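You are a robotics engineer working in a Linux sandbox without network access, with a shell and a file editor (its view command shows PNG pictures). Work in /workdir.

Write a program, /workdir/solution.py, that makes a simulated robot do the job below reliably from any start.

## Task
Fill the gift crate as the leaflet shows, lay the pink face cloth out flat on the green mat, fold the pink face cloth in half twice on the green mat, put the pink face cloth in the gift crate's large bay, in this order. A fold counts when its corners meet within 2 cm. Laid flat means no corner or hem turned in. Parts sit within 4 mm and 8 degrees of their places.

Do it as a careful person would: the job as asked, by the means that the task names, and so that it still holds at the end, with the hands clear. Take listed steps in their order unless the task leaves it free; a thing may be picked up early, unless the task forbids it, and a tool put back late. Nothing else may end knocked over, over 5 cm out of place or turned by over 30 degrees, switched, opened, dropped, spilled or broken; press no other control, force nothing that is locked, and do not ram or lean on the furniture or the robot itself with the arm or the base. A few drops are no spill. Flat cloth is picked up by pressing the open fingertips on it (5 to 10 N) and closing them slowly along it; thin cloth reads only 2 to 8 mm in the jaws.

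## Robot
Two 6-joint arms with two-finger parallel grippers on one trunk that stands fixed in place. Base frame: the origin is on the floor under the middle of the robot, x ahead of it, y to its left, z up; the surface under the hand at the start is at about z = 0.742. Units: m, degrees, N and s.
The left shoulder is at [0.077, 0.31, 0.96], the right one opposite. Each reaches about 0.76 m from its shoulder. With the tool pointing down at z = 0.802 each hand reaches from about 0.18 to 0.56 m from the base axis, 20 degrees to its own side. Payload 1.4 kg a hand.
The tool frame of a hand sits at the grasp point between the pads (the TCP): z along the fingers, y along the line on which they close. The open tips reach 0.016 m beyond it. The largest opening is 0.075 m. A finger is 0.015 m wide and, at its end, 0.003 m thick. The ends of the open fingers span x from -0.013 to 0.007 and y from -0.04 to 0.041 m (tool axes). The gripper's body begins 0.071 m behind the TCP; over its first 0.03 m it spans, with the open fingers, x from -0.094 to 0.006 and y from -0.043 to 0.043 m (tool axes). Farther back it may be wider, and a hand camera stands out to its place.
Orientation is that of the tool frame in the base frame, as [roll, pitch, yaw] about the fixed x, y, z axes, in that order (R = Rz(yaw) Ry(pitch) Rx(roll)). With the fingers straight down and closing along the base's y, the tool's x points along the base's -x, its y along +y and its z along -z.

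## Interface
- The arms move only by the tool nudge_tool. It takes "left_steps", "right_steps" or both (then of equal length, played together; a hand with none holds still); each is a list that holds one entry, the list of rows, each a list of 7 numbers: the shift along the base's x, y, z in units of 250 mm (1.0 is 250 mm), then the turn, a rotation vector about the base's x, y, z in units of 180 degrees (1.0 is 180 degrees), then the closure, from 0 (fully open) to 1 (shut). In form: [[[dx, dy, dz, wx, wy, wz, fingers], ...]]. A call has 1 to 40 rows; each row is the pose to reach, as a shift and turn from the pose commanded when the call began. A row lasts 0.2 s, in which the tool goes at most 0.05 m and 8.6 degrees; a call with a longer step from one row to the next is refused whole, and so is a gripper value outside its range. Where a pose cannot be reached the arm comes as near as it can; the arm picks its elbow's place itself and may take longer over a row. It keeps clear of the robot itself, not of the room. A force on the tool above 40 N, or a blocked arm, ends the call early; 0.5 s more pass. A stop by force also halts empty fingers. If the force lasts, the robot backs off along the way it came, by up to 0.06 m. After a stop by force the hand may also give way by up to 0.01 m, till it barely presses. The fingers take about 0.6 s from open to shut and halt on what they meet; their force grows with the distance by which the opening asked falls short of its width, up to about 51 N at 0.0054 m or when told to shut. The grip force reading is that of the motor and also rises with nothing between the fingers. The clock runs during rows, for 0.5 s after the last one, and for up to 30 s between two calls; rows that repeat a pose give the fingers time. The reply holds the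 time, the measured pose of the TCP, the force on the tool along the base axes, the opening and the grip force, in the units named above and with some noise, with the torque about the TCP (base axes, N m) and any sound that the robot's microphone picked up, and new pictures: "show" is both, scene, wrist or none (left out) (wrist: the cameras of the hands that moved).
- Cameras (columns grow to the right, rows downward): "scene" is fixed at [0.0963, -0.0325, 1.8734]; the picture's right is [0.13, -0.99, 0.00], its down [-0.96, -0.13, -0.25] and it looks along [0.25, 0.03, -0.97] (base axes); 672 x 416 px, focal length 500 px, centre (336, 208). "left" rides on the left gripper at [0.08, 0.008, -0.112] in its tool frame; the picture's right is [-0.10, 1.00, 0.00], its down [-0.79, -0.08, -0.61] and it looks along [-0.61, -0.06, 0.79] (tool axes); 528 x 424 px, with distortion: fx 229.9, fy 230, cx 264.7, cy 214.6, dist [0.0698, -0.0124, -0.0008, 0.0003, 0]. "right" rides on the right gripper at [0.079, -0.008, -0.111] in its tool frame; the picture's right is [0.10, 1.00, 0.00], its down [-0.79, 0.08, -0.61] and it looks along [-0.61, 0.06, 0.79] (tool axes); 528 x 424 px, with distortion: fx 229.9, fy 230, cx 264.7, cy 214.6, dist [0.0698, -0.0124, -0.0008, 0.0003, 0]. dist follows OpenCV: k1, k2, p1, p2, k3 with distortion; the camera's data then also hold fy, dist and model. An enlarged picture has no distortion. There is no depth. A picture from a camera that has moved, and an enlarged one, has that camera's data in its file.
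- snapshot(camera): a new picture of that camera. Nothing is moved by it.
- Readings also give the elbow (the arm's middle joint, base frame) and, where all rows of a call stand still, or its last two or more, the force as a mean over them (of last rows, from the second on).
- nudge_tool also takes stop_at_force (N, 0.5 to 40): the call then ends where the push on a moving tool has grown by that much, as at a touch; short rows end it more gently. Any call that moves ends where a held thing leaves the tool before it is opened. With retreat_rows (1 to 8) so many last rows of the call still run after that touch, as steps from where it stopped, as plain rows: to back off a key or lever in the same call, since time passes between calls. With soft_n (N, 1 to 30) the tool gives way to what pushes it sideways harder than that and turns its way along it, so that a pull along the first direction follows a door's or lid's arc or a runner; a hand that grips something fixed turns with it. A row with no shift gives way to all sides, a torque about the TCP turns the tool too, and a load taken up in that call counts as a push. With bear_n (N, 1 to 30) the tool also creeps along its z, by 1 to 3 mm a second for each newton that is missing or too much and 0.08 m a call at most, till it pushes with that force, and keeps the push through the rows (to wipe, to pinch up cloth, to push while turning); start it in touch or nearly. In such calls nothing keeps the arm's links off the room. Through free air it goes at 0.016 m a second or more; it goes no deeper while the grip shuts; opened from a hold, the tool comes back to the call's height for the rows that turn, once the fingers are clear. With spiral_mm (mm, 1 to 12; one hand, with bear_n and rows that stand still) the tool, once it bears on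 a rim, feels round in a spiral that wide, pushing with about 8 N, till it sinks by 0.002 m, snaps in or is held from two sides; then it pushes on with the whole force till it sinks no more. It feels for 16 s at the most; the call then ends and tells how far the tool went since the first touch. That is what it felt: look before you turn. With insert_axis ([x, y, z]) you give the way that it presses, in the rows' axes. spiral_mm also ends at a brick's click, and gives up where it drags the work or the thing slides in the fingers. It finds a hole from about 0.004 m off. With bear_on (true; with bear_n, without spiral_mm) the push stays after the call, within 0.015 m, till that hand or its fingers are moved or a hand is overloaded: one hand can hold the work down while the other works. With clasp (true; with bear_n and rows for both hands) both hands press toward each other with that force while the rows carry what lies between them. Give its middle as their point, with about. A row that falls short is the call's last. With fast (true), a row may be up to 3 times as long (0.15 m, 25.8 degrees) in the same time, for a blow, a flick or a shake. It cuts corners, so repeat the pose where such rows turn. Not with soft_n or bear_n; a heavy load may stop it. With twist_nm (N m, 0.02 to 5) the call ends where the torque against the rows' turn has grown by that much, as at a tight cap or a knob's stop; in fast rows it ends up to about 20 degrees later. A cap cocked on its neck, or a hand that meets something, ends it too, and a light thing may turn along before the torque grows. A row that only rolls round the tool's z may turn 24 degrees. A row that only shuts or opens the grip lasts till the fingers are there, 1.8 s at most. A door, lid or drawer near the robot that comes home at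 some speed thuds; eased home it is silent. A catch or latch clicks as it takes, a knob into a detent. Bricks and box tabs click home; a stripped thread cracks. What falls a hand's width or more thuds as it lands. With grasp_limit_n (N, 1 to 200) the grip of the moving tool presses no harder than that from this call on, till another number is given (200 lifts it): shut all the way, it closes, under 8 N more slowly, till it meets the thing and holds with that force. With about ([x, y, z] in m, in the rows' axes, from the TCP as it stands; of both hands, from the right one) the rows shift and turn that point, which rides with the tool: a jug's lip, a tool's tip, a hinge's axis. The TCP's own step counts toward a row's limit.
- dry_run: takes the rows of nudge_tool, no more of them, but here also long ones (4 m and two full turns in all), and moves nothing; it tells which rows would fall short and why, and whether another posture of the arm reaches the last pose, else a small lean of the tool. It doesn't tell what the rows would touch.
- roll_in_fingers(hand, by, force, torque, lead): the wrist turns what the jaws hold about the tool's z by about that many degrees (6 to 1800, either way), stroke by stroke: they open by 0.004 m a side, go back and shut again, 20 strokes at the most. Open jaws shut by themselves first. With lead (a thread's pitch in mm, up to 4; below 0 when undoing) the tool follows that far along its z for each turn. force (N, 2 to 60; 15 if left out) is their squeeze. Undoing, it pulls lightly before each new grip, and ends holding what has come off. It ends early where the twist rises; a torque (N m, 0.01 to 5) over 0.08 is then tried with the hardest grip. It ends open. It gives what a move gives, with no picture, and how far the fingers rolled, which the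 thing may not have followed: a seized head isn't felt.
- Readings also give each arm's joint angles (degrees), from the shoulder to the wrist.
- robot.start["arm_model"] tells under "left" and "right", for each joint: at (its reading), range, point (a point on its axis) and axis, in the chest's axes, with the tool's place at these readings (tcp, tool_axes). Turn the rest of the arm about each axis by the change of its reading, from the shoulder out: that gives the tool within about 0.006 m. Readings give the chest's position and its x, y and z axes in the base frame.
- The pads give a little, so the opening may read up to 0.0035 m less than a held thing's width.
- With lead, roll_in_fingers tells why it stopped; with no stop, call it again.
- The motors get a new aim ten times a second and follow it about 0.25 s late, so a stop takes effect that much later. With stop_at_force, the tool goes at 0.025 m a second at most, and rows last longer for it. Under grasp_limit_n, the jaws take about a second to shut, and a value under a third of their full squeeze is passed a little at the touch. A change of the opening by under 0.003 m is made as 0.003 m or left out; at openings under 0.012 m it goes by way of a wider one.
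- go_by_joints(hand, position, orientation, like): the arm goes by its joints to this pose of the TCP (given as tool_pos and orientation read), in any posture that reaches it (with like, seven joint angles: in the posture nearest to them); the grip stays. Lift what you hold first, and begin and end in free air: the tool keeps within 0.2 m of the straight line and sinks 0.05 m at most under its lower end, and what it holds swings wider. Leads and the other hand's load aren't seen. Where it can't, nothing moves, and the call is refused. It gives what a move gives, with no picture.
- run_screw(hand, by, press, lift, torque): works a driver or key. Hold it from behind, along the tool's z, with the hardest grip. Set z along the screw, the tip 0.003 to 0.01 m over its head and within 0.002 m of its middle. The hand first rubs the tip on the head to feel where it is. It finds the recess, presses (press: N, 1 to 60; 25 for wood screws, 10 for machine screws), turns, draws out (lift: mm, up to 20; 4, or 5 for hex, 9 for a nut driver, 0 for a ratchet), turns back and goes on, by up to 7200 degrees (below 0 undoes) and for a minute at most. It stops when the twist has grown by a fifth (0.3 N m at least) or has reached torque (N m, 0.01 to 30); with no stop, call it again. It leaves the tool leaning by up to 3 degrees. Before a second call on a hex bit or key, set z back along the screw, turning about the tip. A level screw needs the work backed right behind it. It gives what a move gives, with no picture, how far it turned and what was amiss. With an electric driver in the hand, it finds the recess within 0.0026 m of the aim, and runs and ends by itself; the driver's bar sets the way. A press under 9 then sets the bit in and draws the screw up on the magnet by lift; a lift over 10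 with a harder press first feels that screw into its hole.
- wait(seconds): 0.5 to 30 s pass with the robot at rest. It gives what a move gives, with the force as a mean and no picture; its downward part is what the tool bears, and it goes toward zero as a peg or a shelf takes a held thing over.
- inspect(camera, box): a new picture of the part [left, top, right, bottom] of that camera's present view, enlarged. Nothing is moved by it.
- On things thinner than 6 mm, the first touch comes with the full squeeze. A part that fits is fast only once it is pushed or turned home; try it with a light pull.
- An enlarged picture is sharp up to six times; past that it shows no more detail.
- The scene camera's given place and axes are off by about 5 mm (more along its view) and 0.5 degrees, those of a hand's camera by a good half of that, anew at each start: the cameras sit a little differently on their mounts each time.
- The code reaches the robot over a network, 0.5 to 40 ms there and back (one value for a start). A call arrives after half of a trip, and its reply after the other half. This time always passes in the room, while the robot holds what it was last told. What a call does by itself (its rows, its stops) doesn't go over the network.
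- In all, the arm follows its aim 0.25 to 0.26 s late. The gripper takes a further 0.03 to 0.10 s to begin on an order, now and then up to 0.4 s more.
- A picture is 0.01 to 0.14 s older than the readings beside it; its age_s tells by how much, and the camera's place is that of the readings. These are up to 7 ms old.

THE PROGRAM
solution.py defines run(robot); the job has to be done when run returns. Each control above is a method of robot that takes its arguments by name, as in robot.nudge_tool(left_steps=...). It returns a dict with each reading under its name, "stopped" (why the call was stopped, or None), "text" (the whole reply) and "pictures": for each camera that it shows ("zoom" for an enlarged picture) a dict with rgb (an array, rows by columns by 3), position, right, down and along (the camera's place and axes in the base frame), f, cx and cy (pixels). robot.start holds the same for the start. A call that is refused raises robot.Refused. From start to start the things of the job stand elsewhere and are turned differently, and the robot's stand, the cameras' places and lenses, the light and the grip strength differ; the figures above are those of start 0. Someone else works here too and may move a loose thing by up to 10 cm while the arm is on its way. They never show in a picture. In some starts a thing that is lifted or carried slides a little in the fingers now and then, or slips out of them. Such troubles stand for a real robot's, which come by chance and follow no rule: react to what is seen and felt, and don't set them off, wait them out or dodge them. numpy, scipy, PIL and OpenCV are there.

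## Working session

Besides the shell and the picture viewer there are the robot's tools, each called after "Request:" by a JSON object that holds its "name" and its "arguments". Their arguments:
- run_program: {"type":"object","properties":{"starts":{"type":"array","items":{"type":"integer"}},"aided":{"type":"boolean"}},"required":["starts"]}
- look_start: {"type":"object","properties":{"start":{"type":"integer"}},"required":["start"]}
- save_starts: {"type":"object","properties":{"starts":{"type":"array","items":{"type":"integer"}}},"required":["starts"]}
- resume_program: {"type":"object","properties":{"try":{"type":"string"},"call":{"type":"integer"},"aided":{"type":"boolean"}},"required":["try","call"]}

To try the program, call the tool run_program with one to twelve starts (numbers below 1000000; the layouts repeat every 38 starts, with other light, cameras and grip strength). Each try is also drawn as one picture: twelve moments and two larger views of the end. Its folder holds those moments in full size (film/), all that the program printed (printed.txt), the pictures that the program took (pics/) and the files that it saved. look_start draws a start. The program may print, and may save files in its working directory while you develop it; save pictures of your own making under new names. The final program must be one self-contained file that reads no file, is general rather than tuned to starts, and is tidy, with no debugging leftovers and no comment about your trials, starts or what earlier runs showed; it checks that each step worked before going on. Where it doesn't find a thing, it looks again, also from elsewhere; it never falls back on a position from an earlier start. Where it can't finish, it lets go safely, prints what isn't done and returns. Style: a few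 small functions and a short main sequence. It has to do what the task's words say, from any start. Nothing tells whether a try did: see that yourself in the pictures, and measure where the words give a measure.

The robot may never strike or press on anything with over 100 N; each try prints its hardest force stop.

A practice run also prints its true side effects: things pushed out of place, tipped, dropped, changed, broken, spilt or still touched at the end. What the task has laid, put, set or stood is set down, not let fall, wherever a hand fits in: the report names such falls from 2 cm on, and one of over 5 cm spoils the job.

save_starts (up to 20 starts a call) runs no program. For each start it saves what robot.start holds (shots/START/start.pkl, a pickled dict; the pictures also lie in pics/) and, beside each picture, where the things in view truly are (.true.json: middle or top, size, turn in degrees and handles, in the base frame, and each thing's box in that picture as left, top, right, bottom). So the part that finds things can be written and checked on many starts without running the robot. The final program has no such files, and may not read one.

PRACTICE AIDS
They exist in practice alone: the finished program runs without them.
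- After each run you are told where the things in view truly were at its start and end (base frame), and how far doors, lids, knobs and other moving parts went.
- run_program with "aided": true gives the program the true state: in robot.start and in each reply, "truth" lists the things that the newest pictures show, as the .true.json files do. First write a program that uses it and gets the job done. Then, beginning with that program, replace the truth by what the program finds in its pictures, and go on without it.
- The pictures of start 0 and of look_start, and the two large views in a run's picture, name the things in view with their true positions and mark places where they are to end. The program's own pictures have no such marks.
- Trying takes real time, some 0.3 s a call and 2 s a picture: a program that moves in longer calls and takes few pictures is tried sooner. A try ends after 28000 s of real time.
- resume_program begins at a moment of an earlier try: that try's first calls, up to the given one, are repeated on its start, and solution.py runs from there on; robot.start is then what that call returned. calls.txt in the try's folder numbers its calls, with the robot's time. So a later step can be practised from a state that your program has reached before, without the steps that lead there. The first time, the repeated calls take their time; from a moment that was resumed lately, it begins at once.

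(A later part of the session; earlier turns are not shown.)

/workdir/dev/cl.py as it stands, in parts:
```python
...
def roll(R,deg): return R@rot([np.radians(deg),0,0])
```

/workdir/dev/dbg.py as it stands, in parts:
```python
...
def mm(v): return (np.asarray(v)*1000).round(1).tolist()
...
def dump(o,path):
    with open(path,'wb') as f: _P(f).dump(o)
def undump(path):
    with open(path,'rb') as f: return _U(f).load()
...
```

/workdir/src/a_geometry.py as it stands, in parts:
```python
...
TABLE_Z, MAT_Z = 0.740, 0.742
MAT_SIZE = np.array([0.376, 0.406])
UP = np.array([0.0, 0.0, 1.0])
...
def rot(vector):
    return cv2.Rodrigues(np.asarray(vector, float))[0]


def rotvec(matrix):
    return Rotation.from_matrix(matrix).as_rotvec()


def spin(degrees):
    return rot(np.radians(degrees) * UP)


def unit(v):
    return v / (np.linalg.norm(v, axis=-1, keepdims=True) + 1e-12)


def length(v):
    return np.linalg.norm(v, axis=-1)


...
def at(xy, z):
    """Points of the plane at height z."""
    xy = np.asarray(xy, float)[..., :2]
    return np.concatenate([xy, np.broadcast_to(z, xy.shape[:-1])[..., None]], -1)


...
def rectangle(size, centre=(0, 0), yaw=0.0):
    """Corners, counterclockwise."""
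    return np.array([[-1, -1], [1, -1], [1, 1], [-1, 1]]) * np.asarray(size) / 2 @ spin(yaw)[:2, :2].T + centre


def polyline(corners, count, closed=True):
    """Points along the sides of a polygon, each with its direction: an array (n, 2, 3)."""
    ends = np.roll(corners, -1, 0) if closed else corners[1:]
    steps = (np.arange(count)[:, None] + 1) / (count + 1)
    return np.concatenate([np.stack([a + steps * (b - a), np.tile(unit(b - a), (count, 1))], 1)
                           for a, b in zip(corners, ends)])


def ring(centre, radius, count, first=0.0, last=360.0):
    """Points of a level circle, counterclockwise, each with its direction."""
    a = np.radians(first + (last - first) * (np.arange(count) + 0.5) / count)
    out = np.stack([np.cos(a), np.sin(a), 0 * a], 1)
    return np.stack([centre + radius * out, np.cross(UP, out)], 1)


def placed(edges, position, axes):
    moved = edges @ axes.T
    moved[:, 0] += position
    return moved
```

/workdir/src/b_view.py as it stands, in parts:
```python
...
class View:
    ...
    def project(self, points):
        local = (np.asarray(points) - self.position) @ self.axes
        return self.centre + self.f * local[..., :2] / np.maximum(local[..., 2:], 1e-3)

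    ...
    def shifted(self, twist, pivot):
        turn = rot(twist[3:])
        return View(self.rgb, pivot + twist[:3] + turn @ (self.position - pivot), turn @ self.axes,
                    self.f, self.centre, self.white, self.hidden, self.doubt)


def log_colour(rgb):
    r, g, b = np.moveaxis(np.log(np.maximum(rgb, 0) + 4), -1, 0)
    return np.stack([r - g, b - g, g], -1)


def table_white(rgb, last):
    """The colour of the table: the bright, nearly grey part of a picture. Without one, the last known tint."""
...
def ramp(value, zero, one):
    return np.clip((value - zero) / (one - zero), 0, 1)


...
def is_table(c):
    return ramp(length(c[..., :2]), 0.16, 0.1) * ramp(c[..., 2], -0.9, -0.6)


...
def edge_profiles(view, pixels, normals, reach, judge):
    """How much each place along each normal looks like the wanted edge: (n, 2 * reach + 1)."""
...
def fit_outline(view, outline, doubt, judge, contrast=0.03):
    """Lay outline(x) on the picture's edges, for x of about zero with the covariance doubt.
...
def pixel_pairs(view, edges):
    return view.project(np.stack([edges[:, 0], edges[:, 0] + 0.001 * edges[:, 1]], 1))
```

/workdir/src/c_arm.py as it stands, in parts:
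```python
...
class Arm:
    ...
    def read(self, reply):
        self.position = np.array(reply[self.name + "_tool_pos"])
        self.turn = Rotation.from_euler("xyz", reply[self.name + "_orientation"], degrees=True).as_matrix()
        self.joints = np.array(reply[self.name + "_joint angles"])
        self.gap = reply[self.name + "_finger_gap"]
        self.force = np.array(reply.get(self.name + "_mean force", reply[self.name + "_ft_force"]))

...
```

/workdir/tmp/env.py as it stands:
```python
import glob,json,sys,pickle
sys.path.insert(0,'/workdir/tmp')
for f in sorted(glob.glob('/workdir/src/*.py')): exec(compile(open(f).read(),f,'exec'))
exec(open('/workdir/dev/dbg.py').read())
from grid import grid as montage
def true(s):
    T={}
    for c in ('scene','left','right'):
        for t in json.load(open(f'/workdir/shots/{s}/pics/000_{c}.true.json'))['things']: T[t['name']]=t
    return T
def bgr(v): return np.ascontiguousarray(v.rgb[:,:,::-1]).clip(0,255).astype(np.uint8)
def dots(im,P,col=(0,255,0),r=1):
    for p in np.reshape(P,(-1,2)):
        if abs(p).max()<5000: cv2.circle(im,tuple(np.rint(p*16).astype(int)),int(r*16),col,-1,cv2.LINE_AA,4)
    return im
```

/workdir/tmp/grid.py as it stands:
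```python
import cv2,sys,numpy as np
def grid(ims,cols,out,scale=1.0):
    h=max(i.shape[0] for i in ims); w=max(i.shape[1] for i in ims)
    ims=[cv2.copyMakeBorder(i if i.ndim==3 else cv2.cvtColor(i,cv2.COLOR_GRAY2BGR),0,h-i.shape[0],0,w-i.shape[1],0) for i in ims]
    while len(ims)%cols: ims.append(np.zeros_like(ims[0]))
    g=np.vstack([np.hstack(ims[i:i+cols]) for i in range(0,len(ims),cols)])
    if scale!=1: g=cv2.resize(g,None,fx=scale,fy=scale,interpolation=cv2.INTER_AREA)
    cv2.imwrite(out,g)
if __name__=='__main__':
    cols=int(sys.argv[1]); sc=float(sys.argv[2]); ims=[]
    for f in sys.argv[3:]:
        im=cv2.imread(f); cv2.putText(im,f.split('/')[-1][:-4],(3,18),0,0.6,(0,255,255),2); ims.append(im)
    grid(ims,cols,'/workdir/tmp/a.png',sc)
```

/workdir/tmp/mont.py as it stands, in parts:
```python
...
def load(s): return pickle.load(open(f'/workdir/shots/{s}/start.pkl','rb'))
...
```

View /workdir/tmp/a.png

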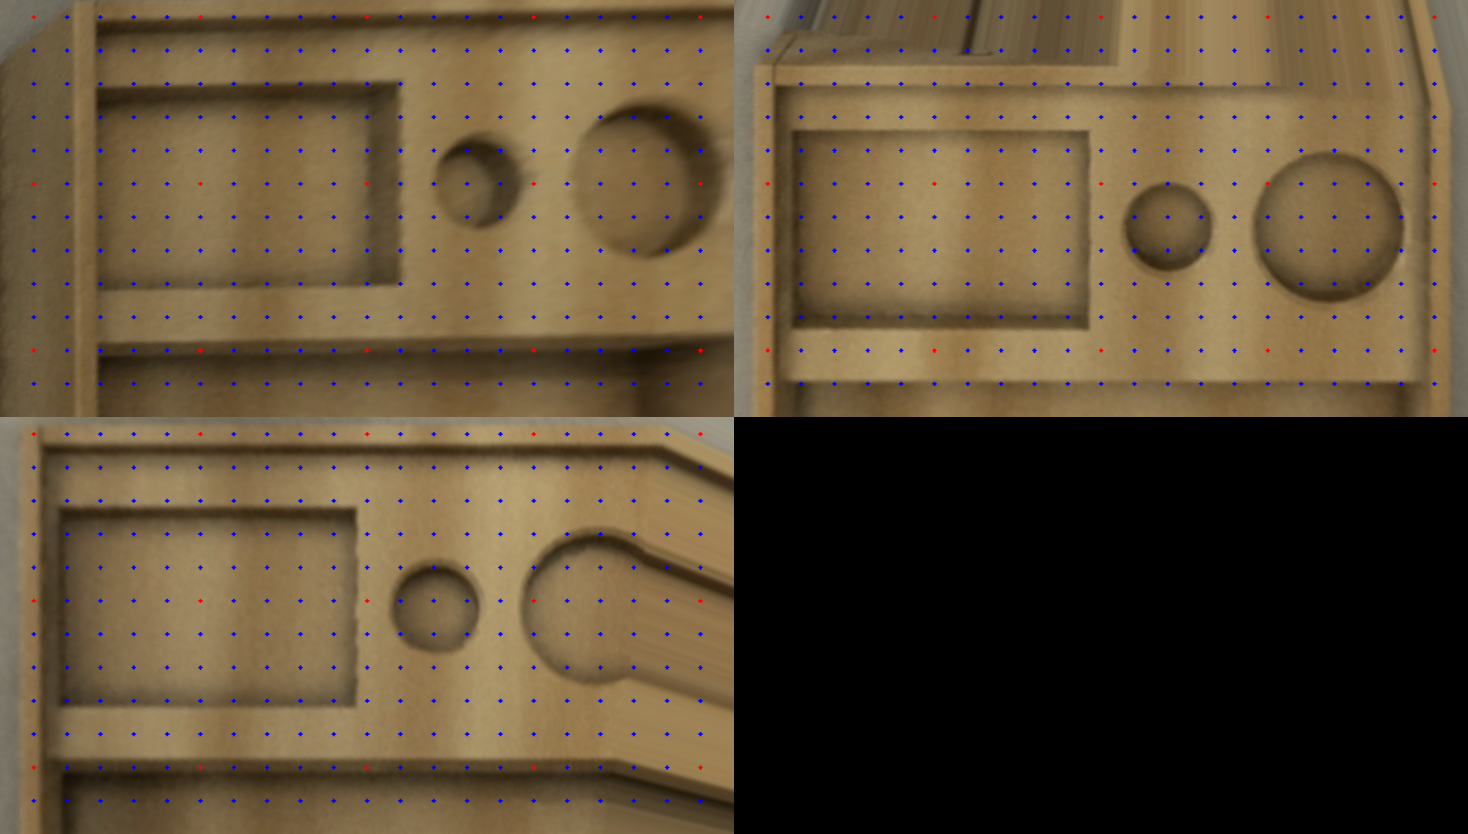

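```bash
cd /workdir; cat > tmp/t.py <<'E'
exec(open('/workdir/tmp/env.py').read())
off,mat,V=undump('runs/018_start5/views.pkl'); V=dict(V); print(off)
C=np.array([0.408,-0.4])+off; ims=[]
for n in ('r0c','r1c','r2c'):
    v=V[n]; print(v.position,v.f,np.sqrt(np.diag(v.doubt)))
    im=bgr(v); im=cv2.resize(im,None,fx=1.5,fy=1.5,interpolation=cv2.INTER_CUBIC)
    for z,col in ((0.772,(0,255,0)),(0.74,(0,0,255))): dots(im,(v.project(polyline(at(rectangle((0.29,0.2),C),z),20)[:,0])+.5)*1.5-.5,col,1.5)
    dots(im,(v.project(polyline(at(rectangle(MAT_SIZE,mat),MAT_Z),30)[:,0])+.5)*1.5-.5,(255,0,0),1.5)
    ims.append(im)
montage(ims[1:],2,'tmp/a.png')
for s in range(38):
    t=true(s).get('gift crate')
    if t: print(s,t['centre'],t['size'],t['yaw'],t['foot_top_z'],end=' | ')
E
python3 tmp/t.py
```

```text
[-0.008 -0.005]Traceback (most recent call last):
  File "/workdir/tmp/t.py", line 5, in <module>
    v=V[n]; print(v.position,v.f,np.sqrt(np.diag(v.doubt)))
                                         ~~~~~~~^^^^^^^^^
    raise ValueError("Input must be 1- or 2-d.")
ValueError: Input must be 1- or 2-d.
```

View /workdir/tmp/a.png

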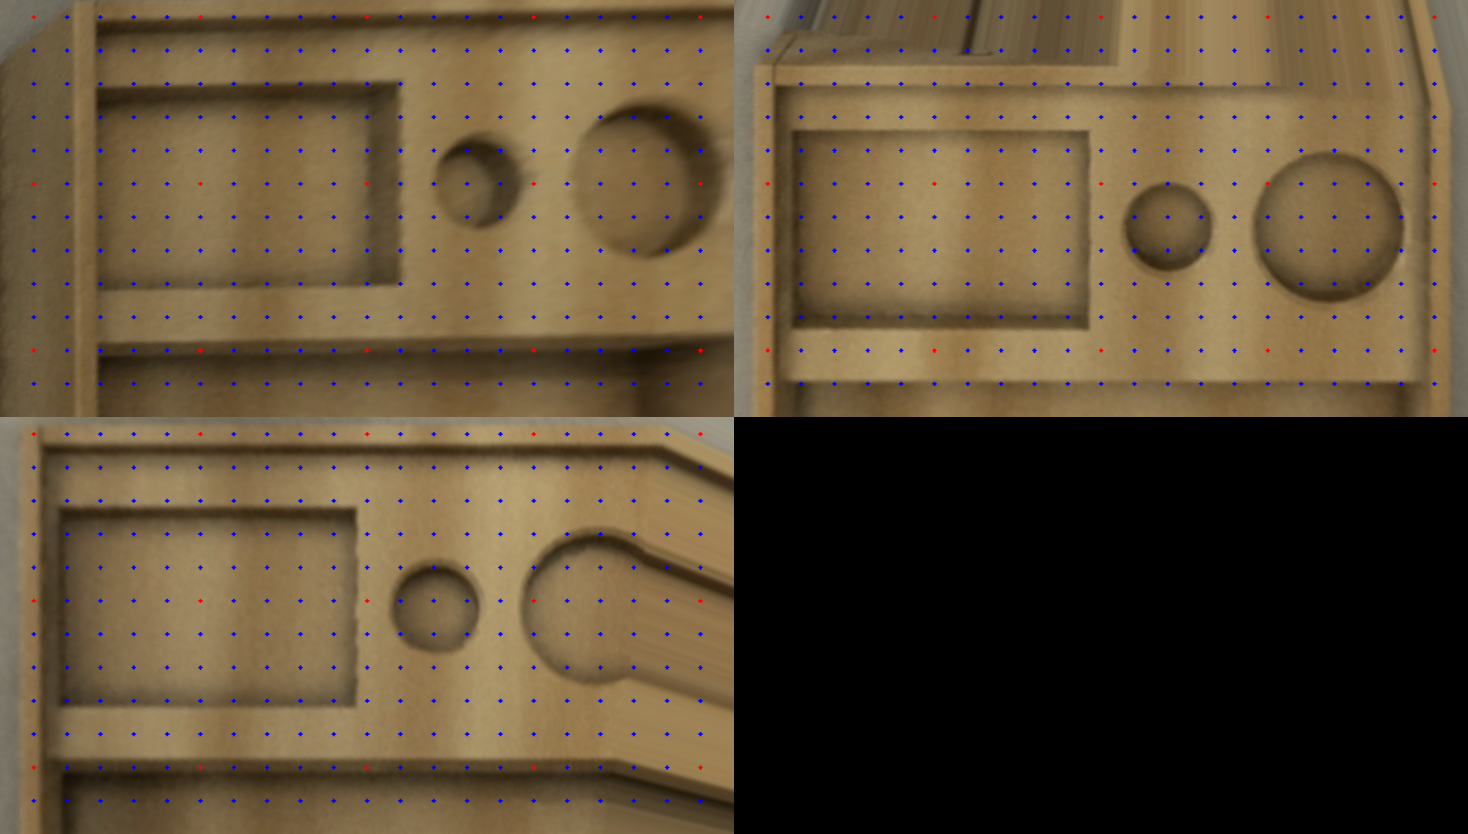

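```bash
cd /workdir; sed -i 's/,np.sqrt(np.diag(v.doubt)))/)/' tmp/t.py; python3 tmp/t.py && echo OK
```

```text
[-0.008 -0.005]
[ 0.3957 -0.1358  0.9658] 353.6
[ 0.1351 -0.3948  1.1118] 465.8
[ 0.4122 -0.3847  1.0749] 341.5
1 [0.358, -0.2, 0.756] [0.2, 0.29, 0.032] -90.0 [0.74, 0.772] | 9 [0.358, -0.3, 0.756] [0.2, 0.29, 0.032] -90.0 [0.74, 0.772] | 11 [0.358, -0.4, 0.756] [0.2, 0.29, 0.032] -90.0 [0.74, 0.772] | 14 [0.408, -0.35, 0.756] [0.2, 0.29, 0.032] -90.0 [0.74, 0.772] | 16 [0.358, -0.25, 0.756] [0.2, 0.29, 0.032] -90.0 [0.74, 0.772] | 17 [0.458, -0.4, 0.756] [0.2, 0.29, 0.032] -90.0 [0.74, 0.772] | 18 [0.358, -0.25, 0.756] [0.2, 0.29, 0.032] -90.0 [0.74, 0.772] | 20 [0.408, -0.4, 0.756] [0.2, 0.29, 0.032] -90.0 [0.74, 0.772] | 27 [0.308, -0.35, 0.756] [0.2, 0.29, 0.032] -90.0 [0.74, 0.772] | 29 [0.308, -0.35, 0.756] [0.2, 0.29, 0.032] -90.0 [0.74, 0.772] | 35 [0.308, -0.4, 0.756] [0.2, 0.29, 0.032] -90.0 [0.74, 0.772] | OK
```

View /workdir/tmp/a.png

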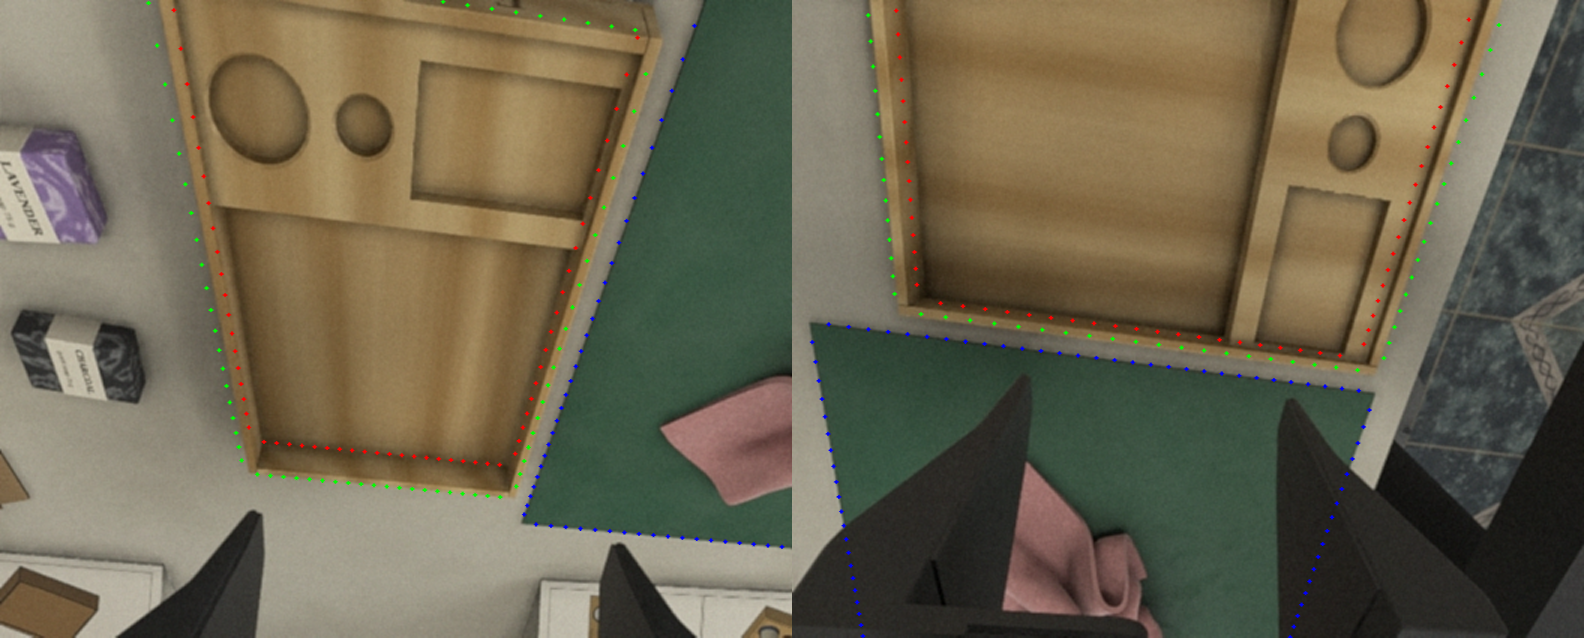

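```bash
cd /workdir; cat > tmp/t.py <<'E'
exec(open('/workdir/tmp/env.py').read())
off,mat,V=undump('runs/018_start5/views.pkl'); V=dict(V)
C0=np.array([0.408,-0.4])+off
for v in V.values(): v.rgb=v.rgb.astype(np.float32)
# hand-picked points (zoom pictures 'c' / 's')
names='cx cy yaw t zi xi px py sx sy vx vy vr jx jy jr'.split()
s0=np.array([0,0,0,0.005,0.763,-0.05,-0.095,0.048,0.06,0.089,-0.095,-0.024,0.0135,-0.095,-0.07,0.0225])
def model(s,eye):
    cx,cy,yaw,t,zi,xi,px,py,sx,sy,vx,vy,vr,jx,jy,jr=s
    E=[polyline(at(rectangle((0.29,0.2)),0.772),24),polyline(at(rectangle((0.29-2*t,0.2-2*t)),0.772),24),
       polyline(at(rectangle((sx,sy),(px,py)),zi),10),polyline(at([[xi,-0.07],[xi,0.07]],zi),14,False),
       ring(np.array([vx,vy,zi]),vr,16),ring(np.array([jx,jy,zi]),jr,24)]
    return placed(np.concatenate(E),at(C0+[cx,cy],0),spin(np.degrees(yaw)))
M=polyline(at(rectangle(MAT_SIZE,mat),MAT_Z),40); piv=at(C0,0.76)
def pairs(x):
    out=[]
    for i in range(3):
        tw=x[16+6*i:22+6*i]
        out.append((V[f'r{i}'],pixel_pairs(V[f'r{i}'].shifted(tw,piv),M)))
        for k in 'cs': out.append((V[f'r{i}{k}'],pixel_pairs(V[f'r{i}{k}'].shifted(tw,piv),model(x[:16],None))))
    return out
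x=np.r_[s0,np.zeros(18)]; x0=x.copy(); sd=np.r_[0.002,0.002,0.005,0.001,np.full(12,0.004),np.tile([0.005]*3+[0.02]*3,3)]
# start: rim only, wood against not wood
def is_wood(c): return ramp(c[...,1],-0.1,-0.2)*ramp(c[...,0],0.0,0.08)
for i in range(3):
    v=V[f'r{i}c']; E=model(s0,None); k=np.r_[0:96,192:len(E)]
    f=fit_outline(v,lambda t:pixel_pairs(v.shifted(t,piv),E[k]),np.diag([0.004]*3+[0.015]*3)**2,lambda i,o:is_wood(i)); x[16+6*i:22+6*i]=f.x; print(f.share,mm(f.x[:3]))
for reach in (8,7,6,5,4,4,3,3,3):
    P=pairs(x); meas=[]
    for v,pp in P:
        n=unit(pp[:,1]-pp[:,0])[:,::-1]*[-1,1]; st,seen=edge_profiles(v,pp[:,0],n,reach,lambda i,o:1.0)
        st=st*np.exp(-0.5*(np.arange(-reach,reach+1)/reach)**2)
        pk=st[:,1:-1].argmax(1)+1; b,m,a=(st[np.arange(len(pk)),pk+k] for k in (-1,0,1))
        o=pk-reach+np.clip((a-b)/(4*m-2*(a+b)+1e-9),-1,1); w=ramp(m,0.012,0.03)*(m>=np.maximum(a,b))*seen
        meas.append((pp[:,0]+o[:,None]*n,n,w))
    def res(x): return np.concatenate([((pp[:,0]-q)*n).sum(1)*w for (_,pp),(q,n,w) in zip(pairs(x),meas)]+[(x-x0)/sd*0.5])
    x=least_squares(res,x,loss='cauchy',f_scale=reach/5,x_scale=sd).x
print(dict(zip(names,mm(x[:16])))); print(x[16:].reshape(3,6))
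ims=[]
for v,pp in pairs(x):
    if v.f>300: ims.append(dots(bgr(v),pp[:,0],(0,255,0),0.8))
montage(ims,3,'tmp/a.png'); dump((x,piv),'tmp/crate.pkl')
E
python3 tmp/t.py && echo OK
```

```text
0.8526315789473684 [-0.3, 9.5, 6.8]
0.7206703910614525 [-4.7, -2.4, 6.1]
0.6577181208053692 [2.3, -0.9, 13.5]
{'cx': -13.0, 'cy': -4.2, 'yaw': -7.0, 't': -0.0, 'zi': 766.1, 'xi': -53.7, 'px': -99.1, 'py': 50.6, 'sx': 60.1, 'sy': 89.5, 'vx': -99.3, 'vy': -17.4, 'vr': 13.3, 'jx': -99.3, 'jy': -65.7, 'jr': 22.5}
[[-0.017   0.009   0.0109  0.0076 -0.011  -0.0002]
 [-0.0243 -0.0045  0.013   0.0052 -0.0121 -0.0014]
 [-0.0142 -0.0045  0.0164 -0.009  -0.0223 -0.0092]]
OK
```

View /workdir/tmp/a.png

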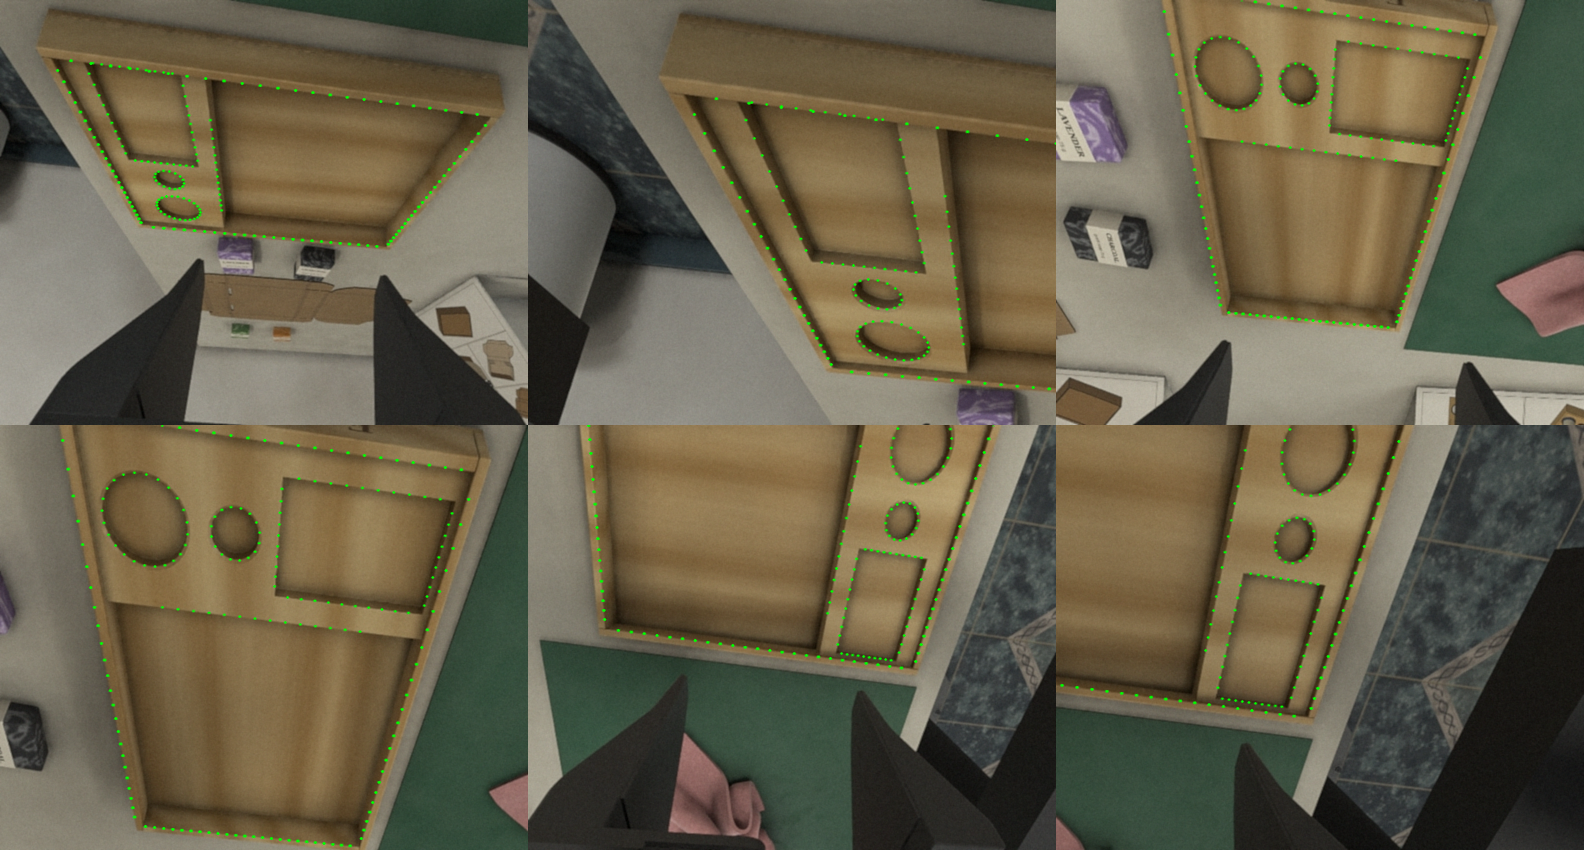

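```bash
cd /workdir; python3 - <<'E'
s=open('tmp/t.py').read()
s=s.replace("s0=np.array([0,0,0,0.005,0.763,-0.05,-0.095,0.048,0.06,0.089,-0.095,-0.024,0.0135,-0.095,-0.07,0.0225])","s0=np.array([0,0,0,0.005,0.766,-0.051,-0.096,0.046,0.058,0.087,-0.096,-0.02,0.013,-0.096,-0.067,0.022])")
s=s.replace("sd=np.r_[0.002,0.002,0.005,0.001,","sd=np.r_[0.002,0.002,0.005,0.0001,")
a=s.index("for i in range(3):\n    v=V[f'r{i}c']"); b=s.index("for reach in (8")
s=s[:a]+'''K=[[((-.145,.1,.772),(37,47)),((.145,.1,.772),(503,105)),((.145,-.1,.772),(390,247)),((-.145,-.1,.772),(140,226)),((-.145,.1,.74),(47,5)),((.145,.1,.74),(497,77))],
[((-.145,.1,.772),(441,26)),((.145,.1,.772),(345,331)),((.145,-.1,.772),(166,315)),((-.14,.095,.772),(430,34))],
[((.145,.1,.772),(72,210)),((-.145,.1,.772),(391,249)),((-.096,-.02,.766),(373,96))]]
for i in range(3):
    v=V[f'r{i}c']; P3=np.array([k[0] for k in K[i]])+at(C0,0); P2=np.array([k[1] for k in K[i]])
    r=least_squares(lambda t:np.r_[(v.shifted(t,piv).project(P3)-P2).ravel(),t/np.array([0.005]*3+[0.01]*3)],np.zeros(6),x_scale=0.01); x[16+6*i:22+6*i]=r.x; print(r.fun.round(1))
'''+s[b:]
s=s.replace("(8,7,6,5,4,4,3,3,3)","(4,4,3,3,3,3)")
open('tmp/t.py','w').write(s)
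E
python3 tmp/t.py && echo OK
```

```text
[-1.  -0.9  0.4  4.1 -1.   0.5 -1.4 -0.8  1.7  1.7  0.2 -4.9 -0.6  0.4  0.9  1.  -0.4  0.2]
[ 0.2 -0.5 -1.   0.3  0.5  0.2  0.   0.3 -0.5 -0.6  0.4  0.  -0.5 -0.4]
[ 0.2  0.7 -2.1  0.4  1.7 -1.  -0.  -0.7  1.  -1.  -0.3 -0.6]
{'cx': -1.1, 'cy': 2.3, 'yaw': -3.1, 't': 5.6, 'zi': 765.5, 'xi': -50.8, 'px': -95.0, 'py': 45.8, 'sx': 58.4, 'sy': 84.9, 'vx': -95.1, 'vy': -19.4, 'vr': 12.8, 'jx': -95.1, 'jy': -66.3, 'jr': 22.0}
[[-0.0039  0.0033  0.0028  0.0157 -0.0015 -0.002 ]
 [-0.0037 -0.0008  0.0027 -0.0019  0.0002 -0.0007]
 [-0.0013 -0.0006  0.004  -0.0127 -0.0016 -0.0028]]
OK
```

View /workdir/tmp/a.png

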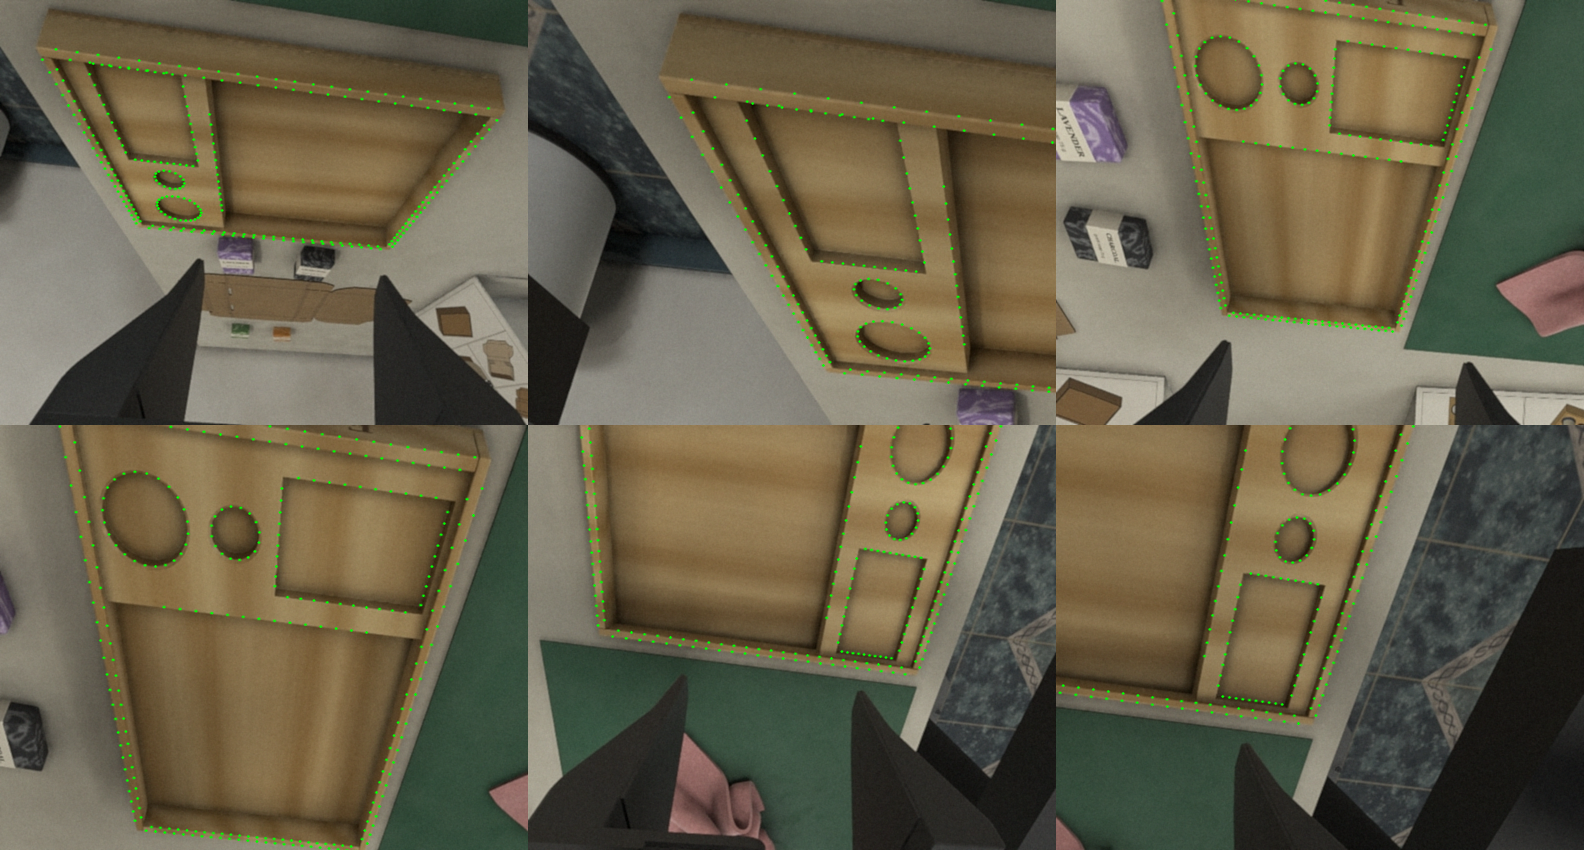

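```bash
cd /workdir
cat > src/e_things.py <<'E'


# ---------------------------------------------------------------- the crate and its contents

def block(size, low, high, centre=(0, 0)):
    return np.concatenate([at(rectangle(size, centre), z) for z in (low, high)])


def lathe(*profile):
    """A round body from pairs of radius and height."""
    return np.concatenate([ring(z * UP, r, 48)[:, 0] for r, z in profile])


def silhouette(view, pieces, step=0.002):
    """The outline of a body made of convex pieces, as points with directions."""
    hulls = [cv2.convexHull(np.float32(view.project(piece)), returnPoints=False, clockwise=True)[:, 0] for piece in pieces]
    borders = [np.float32(view.project(piece[hull])) for piece, hull in zip(pieces, hulls)]
    edges = []
    for piece, hull, own in zip(pieces, hulls, borders):
        corners = piece[hull]
        sides = np.roll(corners, -1, 0) - corners
        starts = np.r_[0, np.cumsum(length(sides))]
        for way in np.arange(step / 2, starts[-1], step):
            i = np.searchsorted(starts, way) - 1
            point = corners[i] + (way - starts[i]) * unit(sides[i])
            pixel = tuple(view.project(point))
            if all(border is own or cv2.pointPolygonTest(border, pixel, True) < -1 for border in borders):
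                edges.append([point, unit(sides[i])])
    return np.array(edges).reshape(-1, 2, 3)
E
cat > tmp/t.py <<'E'
exec(open('/workdir/tmp/env.py').read())
off,mat,V=undump('runs/018_start5/views.pkl'); V=dict(V)
for v in V.values(): v.rgb=v.rgb.astype(np.float32)
S={'d':(lambda p:[block((0.085,0.056),0,p[0])]+[block((p[1],p[3]),p[0],0.023,(k*p[2],0)) for k in range(-3,4)],[0.015,0.006,0.012,0.054],(0.307,0.153,-20)),
's':(lambda p:[lathe((0.026-p[0],0),(0.026-0.3*p[0],0.3*p[0]),(0.026,p[0]),(0.026,0.024-p[1]),(0.026-0.3*p[1],0.024-0.3*p[1]),(0.026-p[1],0.024))],[0.003,0.003],(0.422,0.217,0)),
'v':(lambda p:[lathe((0.011,0),(0.012,0.001),(0.012,p[0]),(p[2],p[1])),lathe((p[3],p[1]),(p[3],0.071),(p[3]-0.001,0.072))],[0.048,0.056,0.007,0.008],(0.338,0.242,0)),
'j':(lambda p:[lathe((p[0]-0.001,0),(p[0],0.001),(p[0],p[1])),lathe((p[2],p[1]),(p[2],0.065),(p[2]-0.001,0.066))],[0.021,0.052,0.021],(0.566,0.221,0))}
ims=[]
for k,(shape,p0,(x,y,yaw)) in S.items():
  for n in ('l0','l1'):
    v=V[n+k]; pos=at(np.array([x,y])+off,0.74); R=spin(yaw); p=np.array(p0)
    for it,sd in enumerate((0.004,0.001,0.001)):
        E=silhouette(v,[q@R.T+pos for q in shape(p)],0.0015)
        f=fit_outline(v,lambda x:pixel_pairs(v,placed(E-[pos,[0,0,0]],pos+x[:3],rot(x[3:]))),np.diag([sd]*3+[0.01,0.01,0.03])**2,lambda i,o:1-0.8*is_table(i)*(k!='j'))
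        pos=pos+f.x[:3]; R=rot(f.x[3:])@R
    print(k,n,round(f.share,2),mm(pos-at(np.array([x,y])+off,0.74)),np.degrees(rotvec(R)).round(1))
    E=silhouette(v,[q@R.T+pos for q in shape(p)],0.0015); px=v.project(E[:,0]); lo=np.maximum(px.min(0)-15,0).astype(int); hi=(px.max(0)+15).astype(int)
    im=bgr(v)[lo[1]:hi[1],lo[0]:hi[0]]; z=390/max(im.shape); im=cv2.resize(im,None,fx=z,fy=z,interpolation=cv2.INTER_CUBIC)
    ims.append(dots(im,(px-lo+.5)*z-.5,(0,255,0),0.8))
montage(ims,4,'tmp/a.png')
E
python3 tmp/t.py && echo OK
```

```text
d l0 0.7 [-2.4, -1.8, 2.4] [ -0.1   0.1 -18.5]
d l1 0.63 [2.0, 5.7, -11.4] [ -0.   -0.2 -20.3]
s l0 0.9 [3.8, -3.3, -2.0] [-0.1  0.2 -0.4]
s l1 0.89 [3.4, -0.2, -2.1] [0.2 0.5 0.9]
v l0 0.74 [3.9, -3.8, -0.5] [-0.5  0.3  0.9]
v l1 0.7 [3.6, 0.5, -2.2] [-0.4  0.8 -0.3]
j l0 0.81 [8.9, -3.6, -5.1] [-0.1  0.4  0. ]
j l1 0.58 [1.9, -1.2, -2.5] [ 0.1  0.2 -0.6]
OK
```

View /workdir/tmp/a.png

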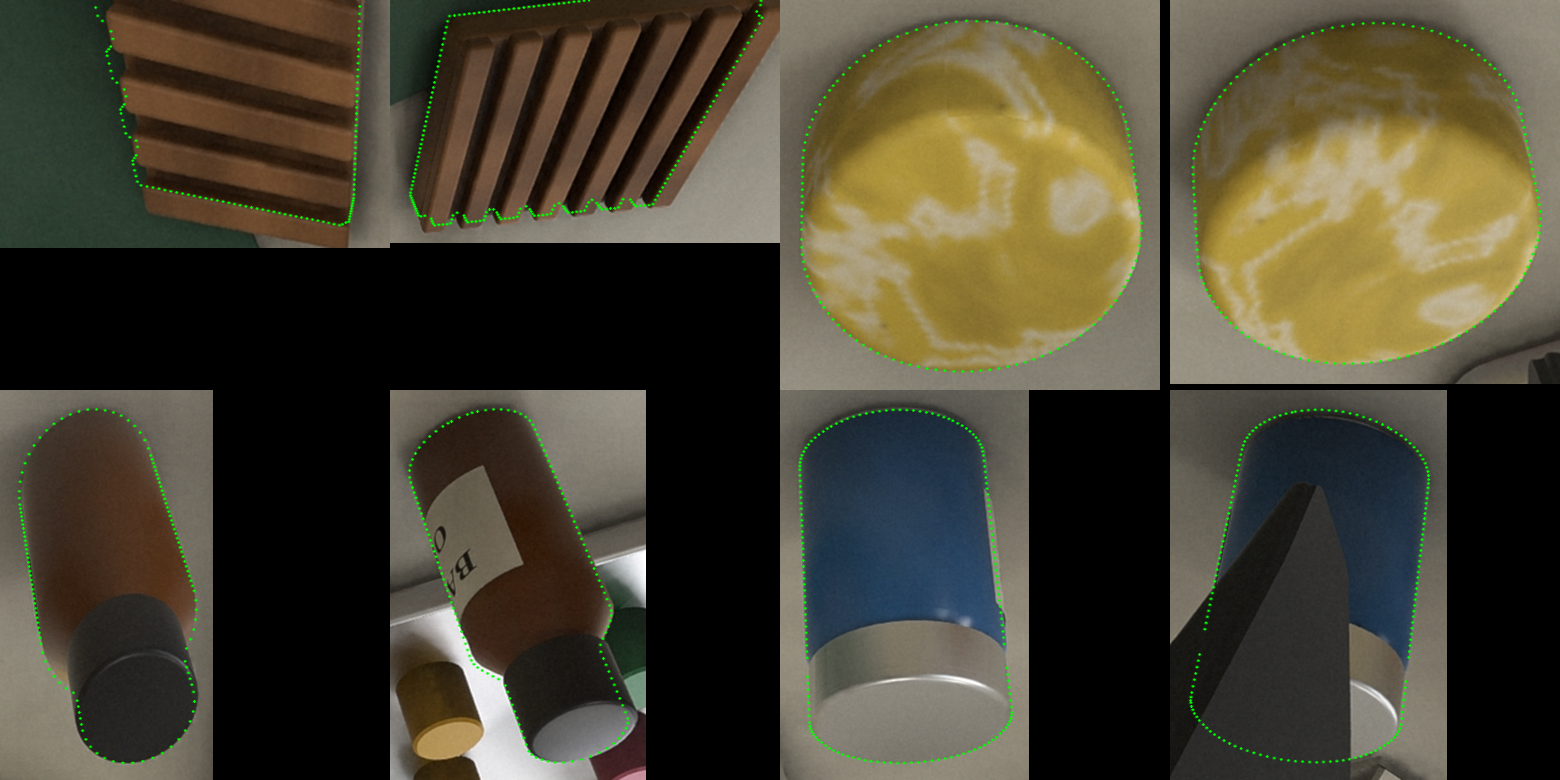

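```bash
cd /workdir; cat > tmp/t.py <<'E'
exec(open('/workdir/tmp/env.py').read())
import collections
D=collections.defaultdict(list)
for s in range(38):
    st=pickle.load(open(f'shots/{s}/start.pkl','rb'))
    for cam in ('scene','left','right'):
        rgb=st['pictures'][cam]['rgb'].astype(np.float32); w=table_white(rgb,None); T=log_colour(rgb)-w
        for t in json.load(open(f'shots/{s}/pics/000_{cam}.true.json'))['things']:
            n=t['name']
            if n in ('soap dish','round soap','bath oil vial','salt jar','yellow cap','sign rest','gift crate','pink face cloth','green mat','pink cap') and 'box' in t:
                l,u,r,d=t['box']
                if min(r-l,d-u)<10 or l<1 or u<1 or r>rgb.shape[1]-2 or d>rgb.shape[0]-2: continue
                a,b=(r-l)//4,(d-u)//4; c=T[u+b:d-b,l+a:r-a].reshape(-1,3); c=c[length(c[:,:2])>0.15]
                if len(c)>12: D[n].append(c[np.random.default_rng(0).integers(len(c),size=60)])
im=np.full((2*400,1500,3),255,np.uint8)
cols={'soap dish':(0,60,140),'round soap':(0,200,220),'bath oil vial':(0,0,255),'salt jar':(255,0,0),'yellow cap':(0,255,0),'sign rest':(128,128,128),'gift crate':(0,0,0),'pink face cloth':(255,0,255),'pink cap':(150,0,150)}
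for n,L in D.items():
    c=np.concatenate(L); print(n,len(L),*[np.percentile(c[:,k],[3,20,50,80,97]).round(2) for k in range(3)])
    if n not in cols: continue
    for p in c[::2]:
        cv2.circle(im,(int(375+p[0]*330),int(400-p[1]*330)),1,cols[n],-1); cv2.circle(im,(int(1125+p[0]*330),int(200-p[2]*250)),1,cols[n],-1)
for k in np.arange(-1,1.01,0.25):
    for ox in (375,1125): cv2.line(im,(int(ox+k*330),0),(int(ox+k*330),800),(200,200,200) if k else (0,0,0))
    cv2.line(im,(0,int(400-k*330)),(750,int(400-k*330)),(200,200,200) if k else (0,0,0))
for k in np.arange(-2.5,1,0.5): cv2.line(im,(750,int(200-k*250)),(1500,int(200-k*250)),(200,200,200) if k else (0,0,0))
cv2.imwrite('tmp/a.png',im)
E
python3 tmp/t.py && echo OK
```

```text
soap dish 72 [0.2  0.26 0.31 0.4  0.62] [-1.12 -0.48 -0.31 -0.23 -0.15] [-1.95 -1.38 -0.91 -0.63 -0.45]
round soap 93 [0.05 0.08 0.11 0.12 0.14] [-0.79 -0.71 -0.54 -0.34 -0.2 ] [-0.7  -0.17 -0.03  0.07  0.18]
bath oil vial 80 [0.11 0.22 0.36 0.43 0.49] [-0.63 -0.46 -0.34 -0.18 -0.09] [-1.69 -1.39 -1.22 -1.05 -0.63]
salt jar 79 [-0.54 -0.44 -0.31 -0.13 -0.06] [0.07 0.16 0.3  0.38 0.43] [-1.23 -0.91 -0.75 -0.58 -0.22]
pink face cloth 92 [0.15 0.24 0.27 0.3  0.36] [-0.07  0.03  0.05  0.07  0.09] [-1.35 -0.8  -0.51 -0.3  -0.14]
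yellow cap 103 [0.14 0.21 0.23 0.24 0.3 ] [-1.29 -1.16 -1.   -0.8  -0.44] [-1.15 -0.56 -0.16 -0.08  0.05]
pink cap 70 [0.4  0.52 0.58 0.62 0.68] [0.13 0.21 0.24 0.25 0.27] [-1.52 -0.95 -0.56 -0.47 -0.26]
gift crate 8 [0.12 0.14 0.17 0.19 0.23] [-0.43 -0.36 -0.31 -0.27 -0.17] [-0.88 -0.63 -0.44 -0.3  -0.17]
sign rest 4 [-0.25 -0.06  0.19  0.22  0.25] [-0.53 -0.37 -0.33 -0.27 -0.17] [-1.47 -1.12 -0.74 -0.63 -0.55]
OK
```

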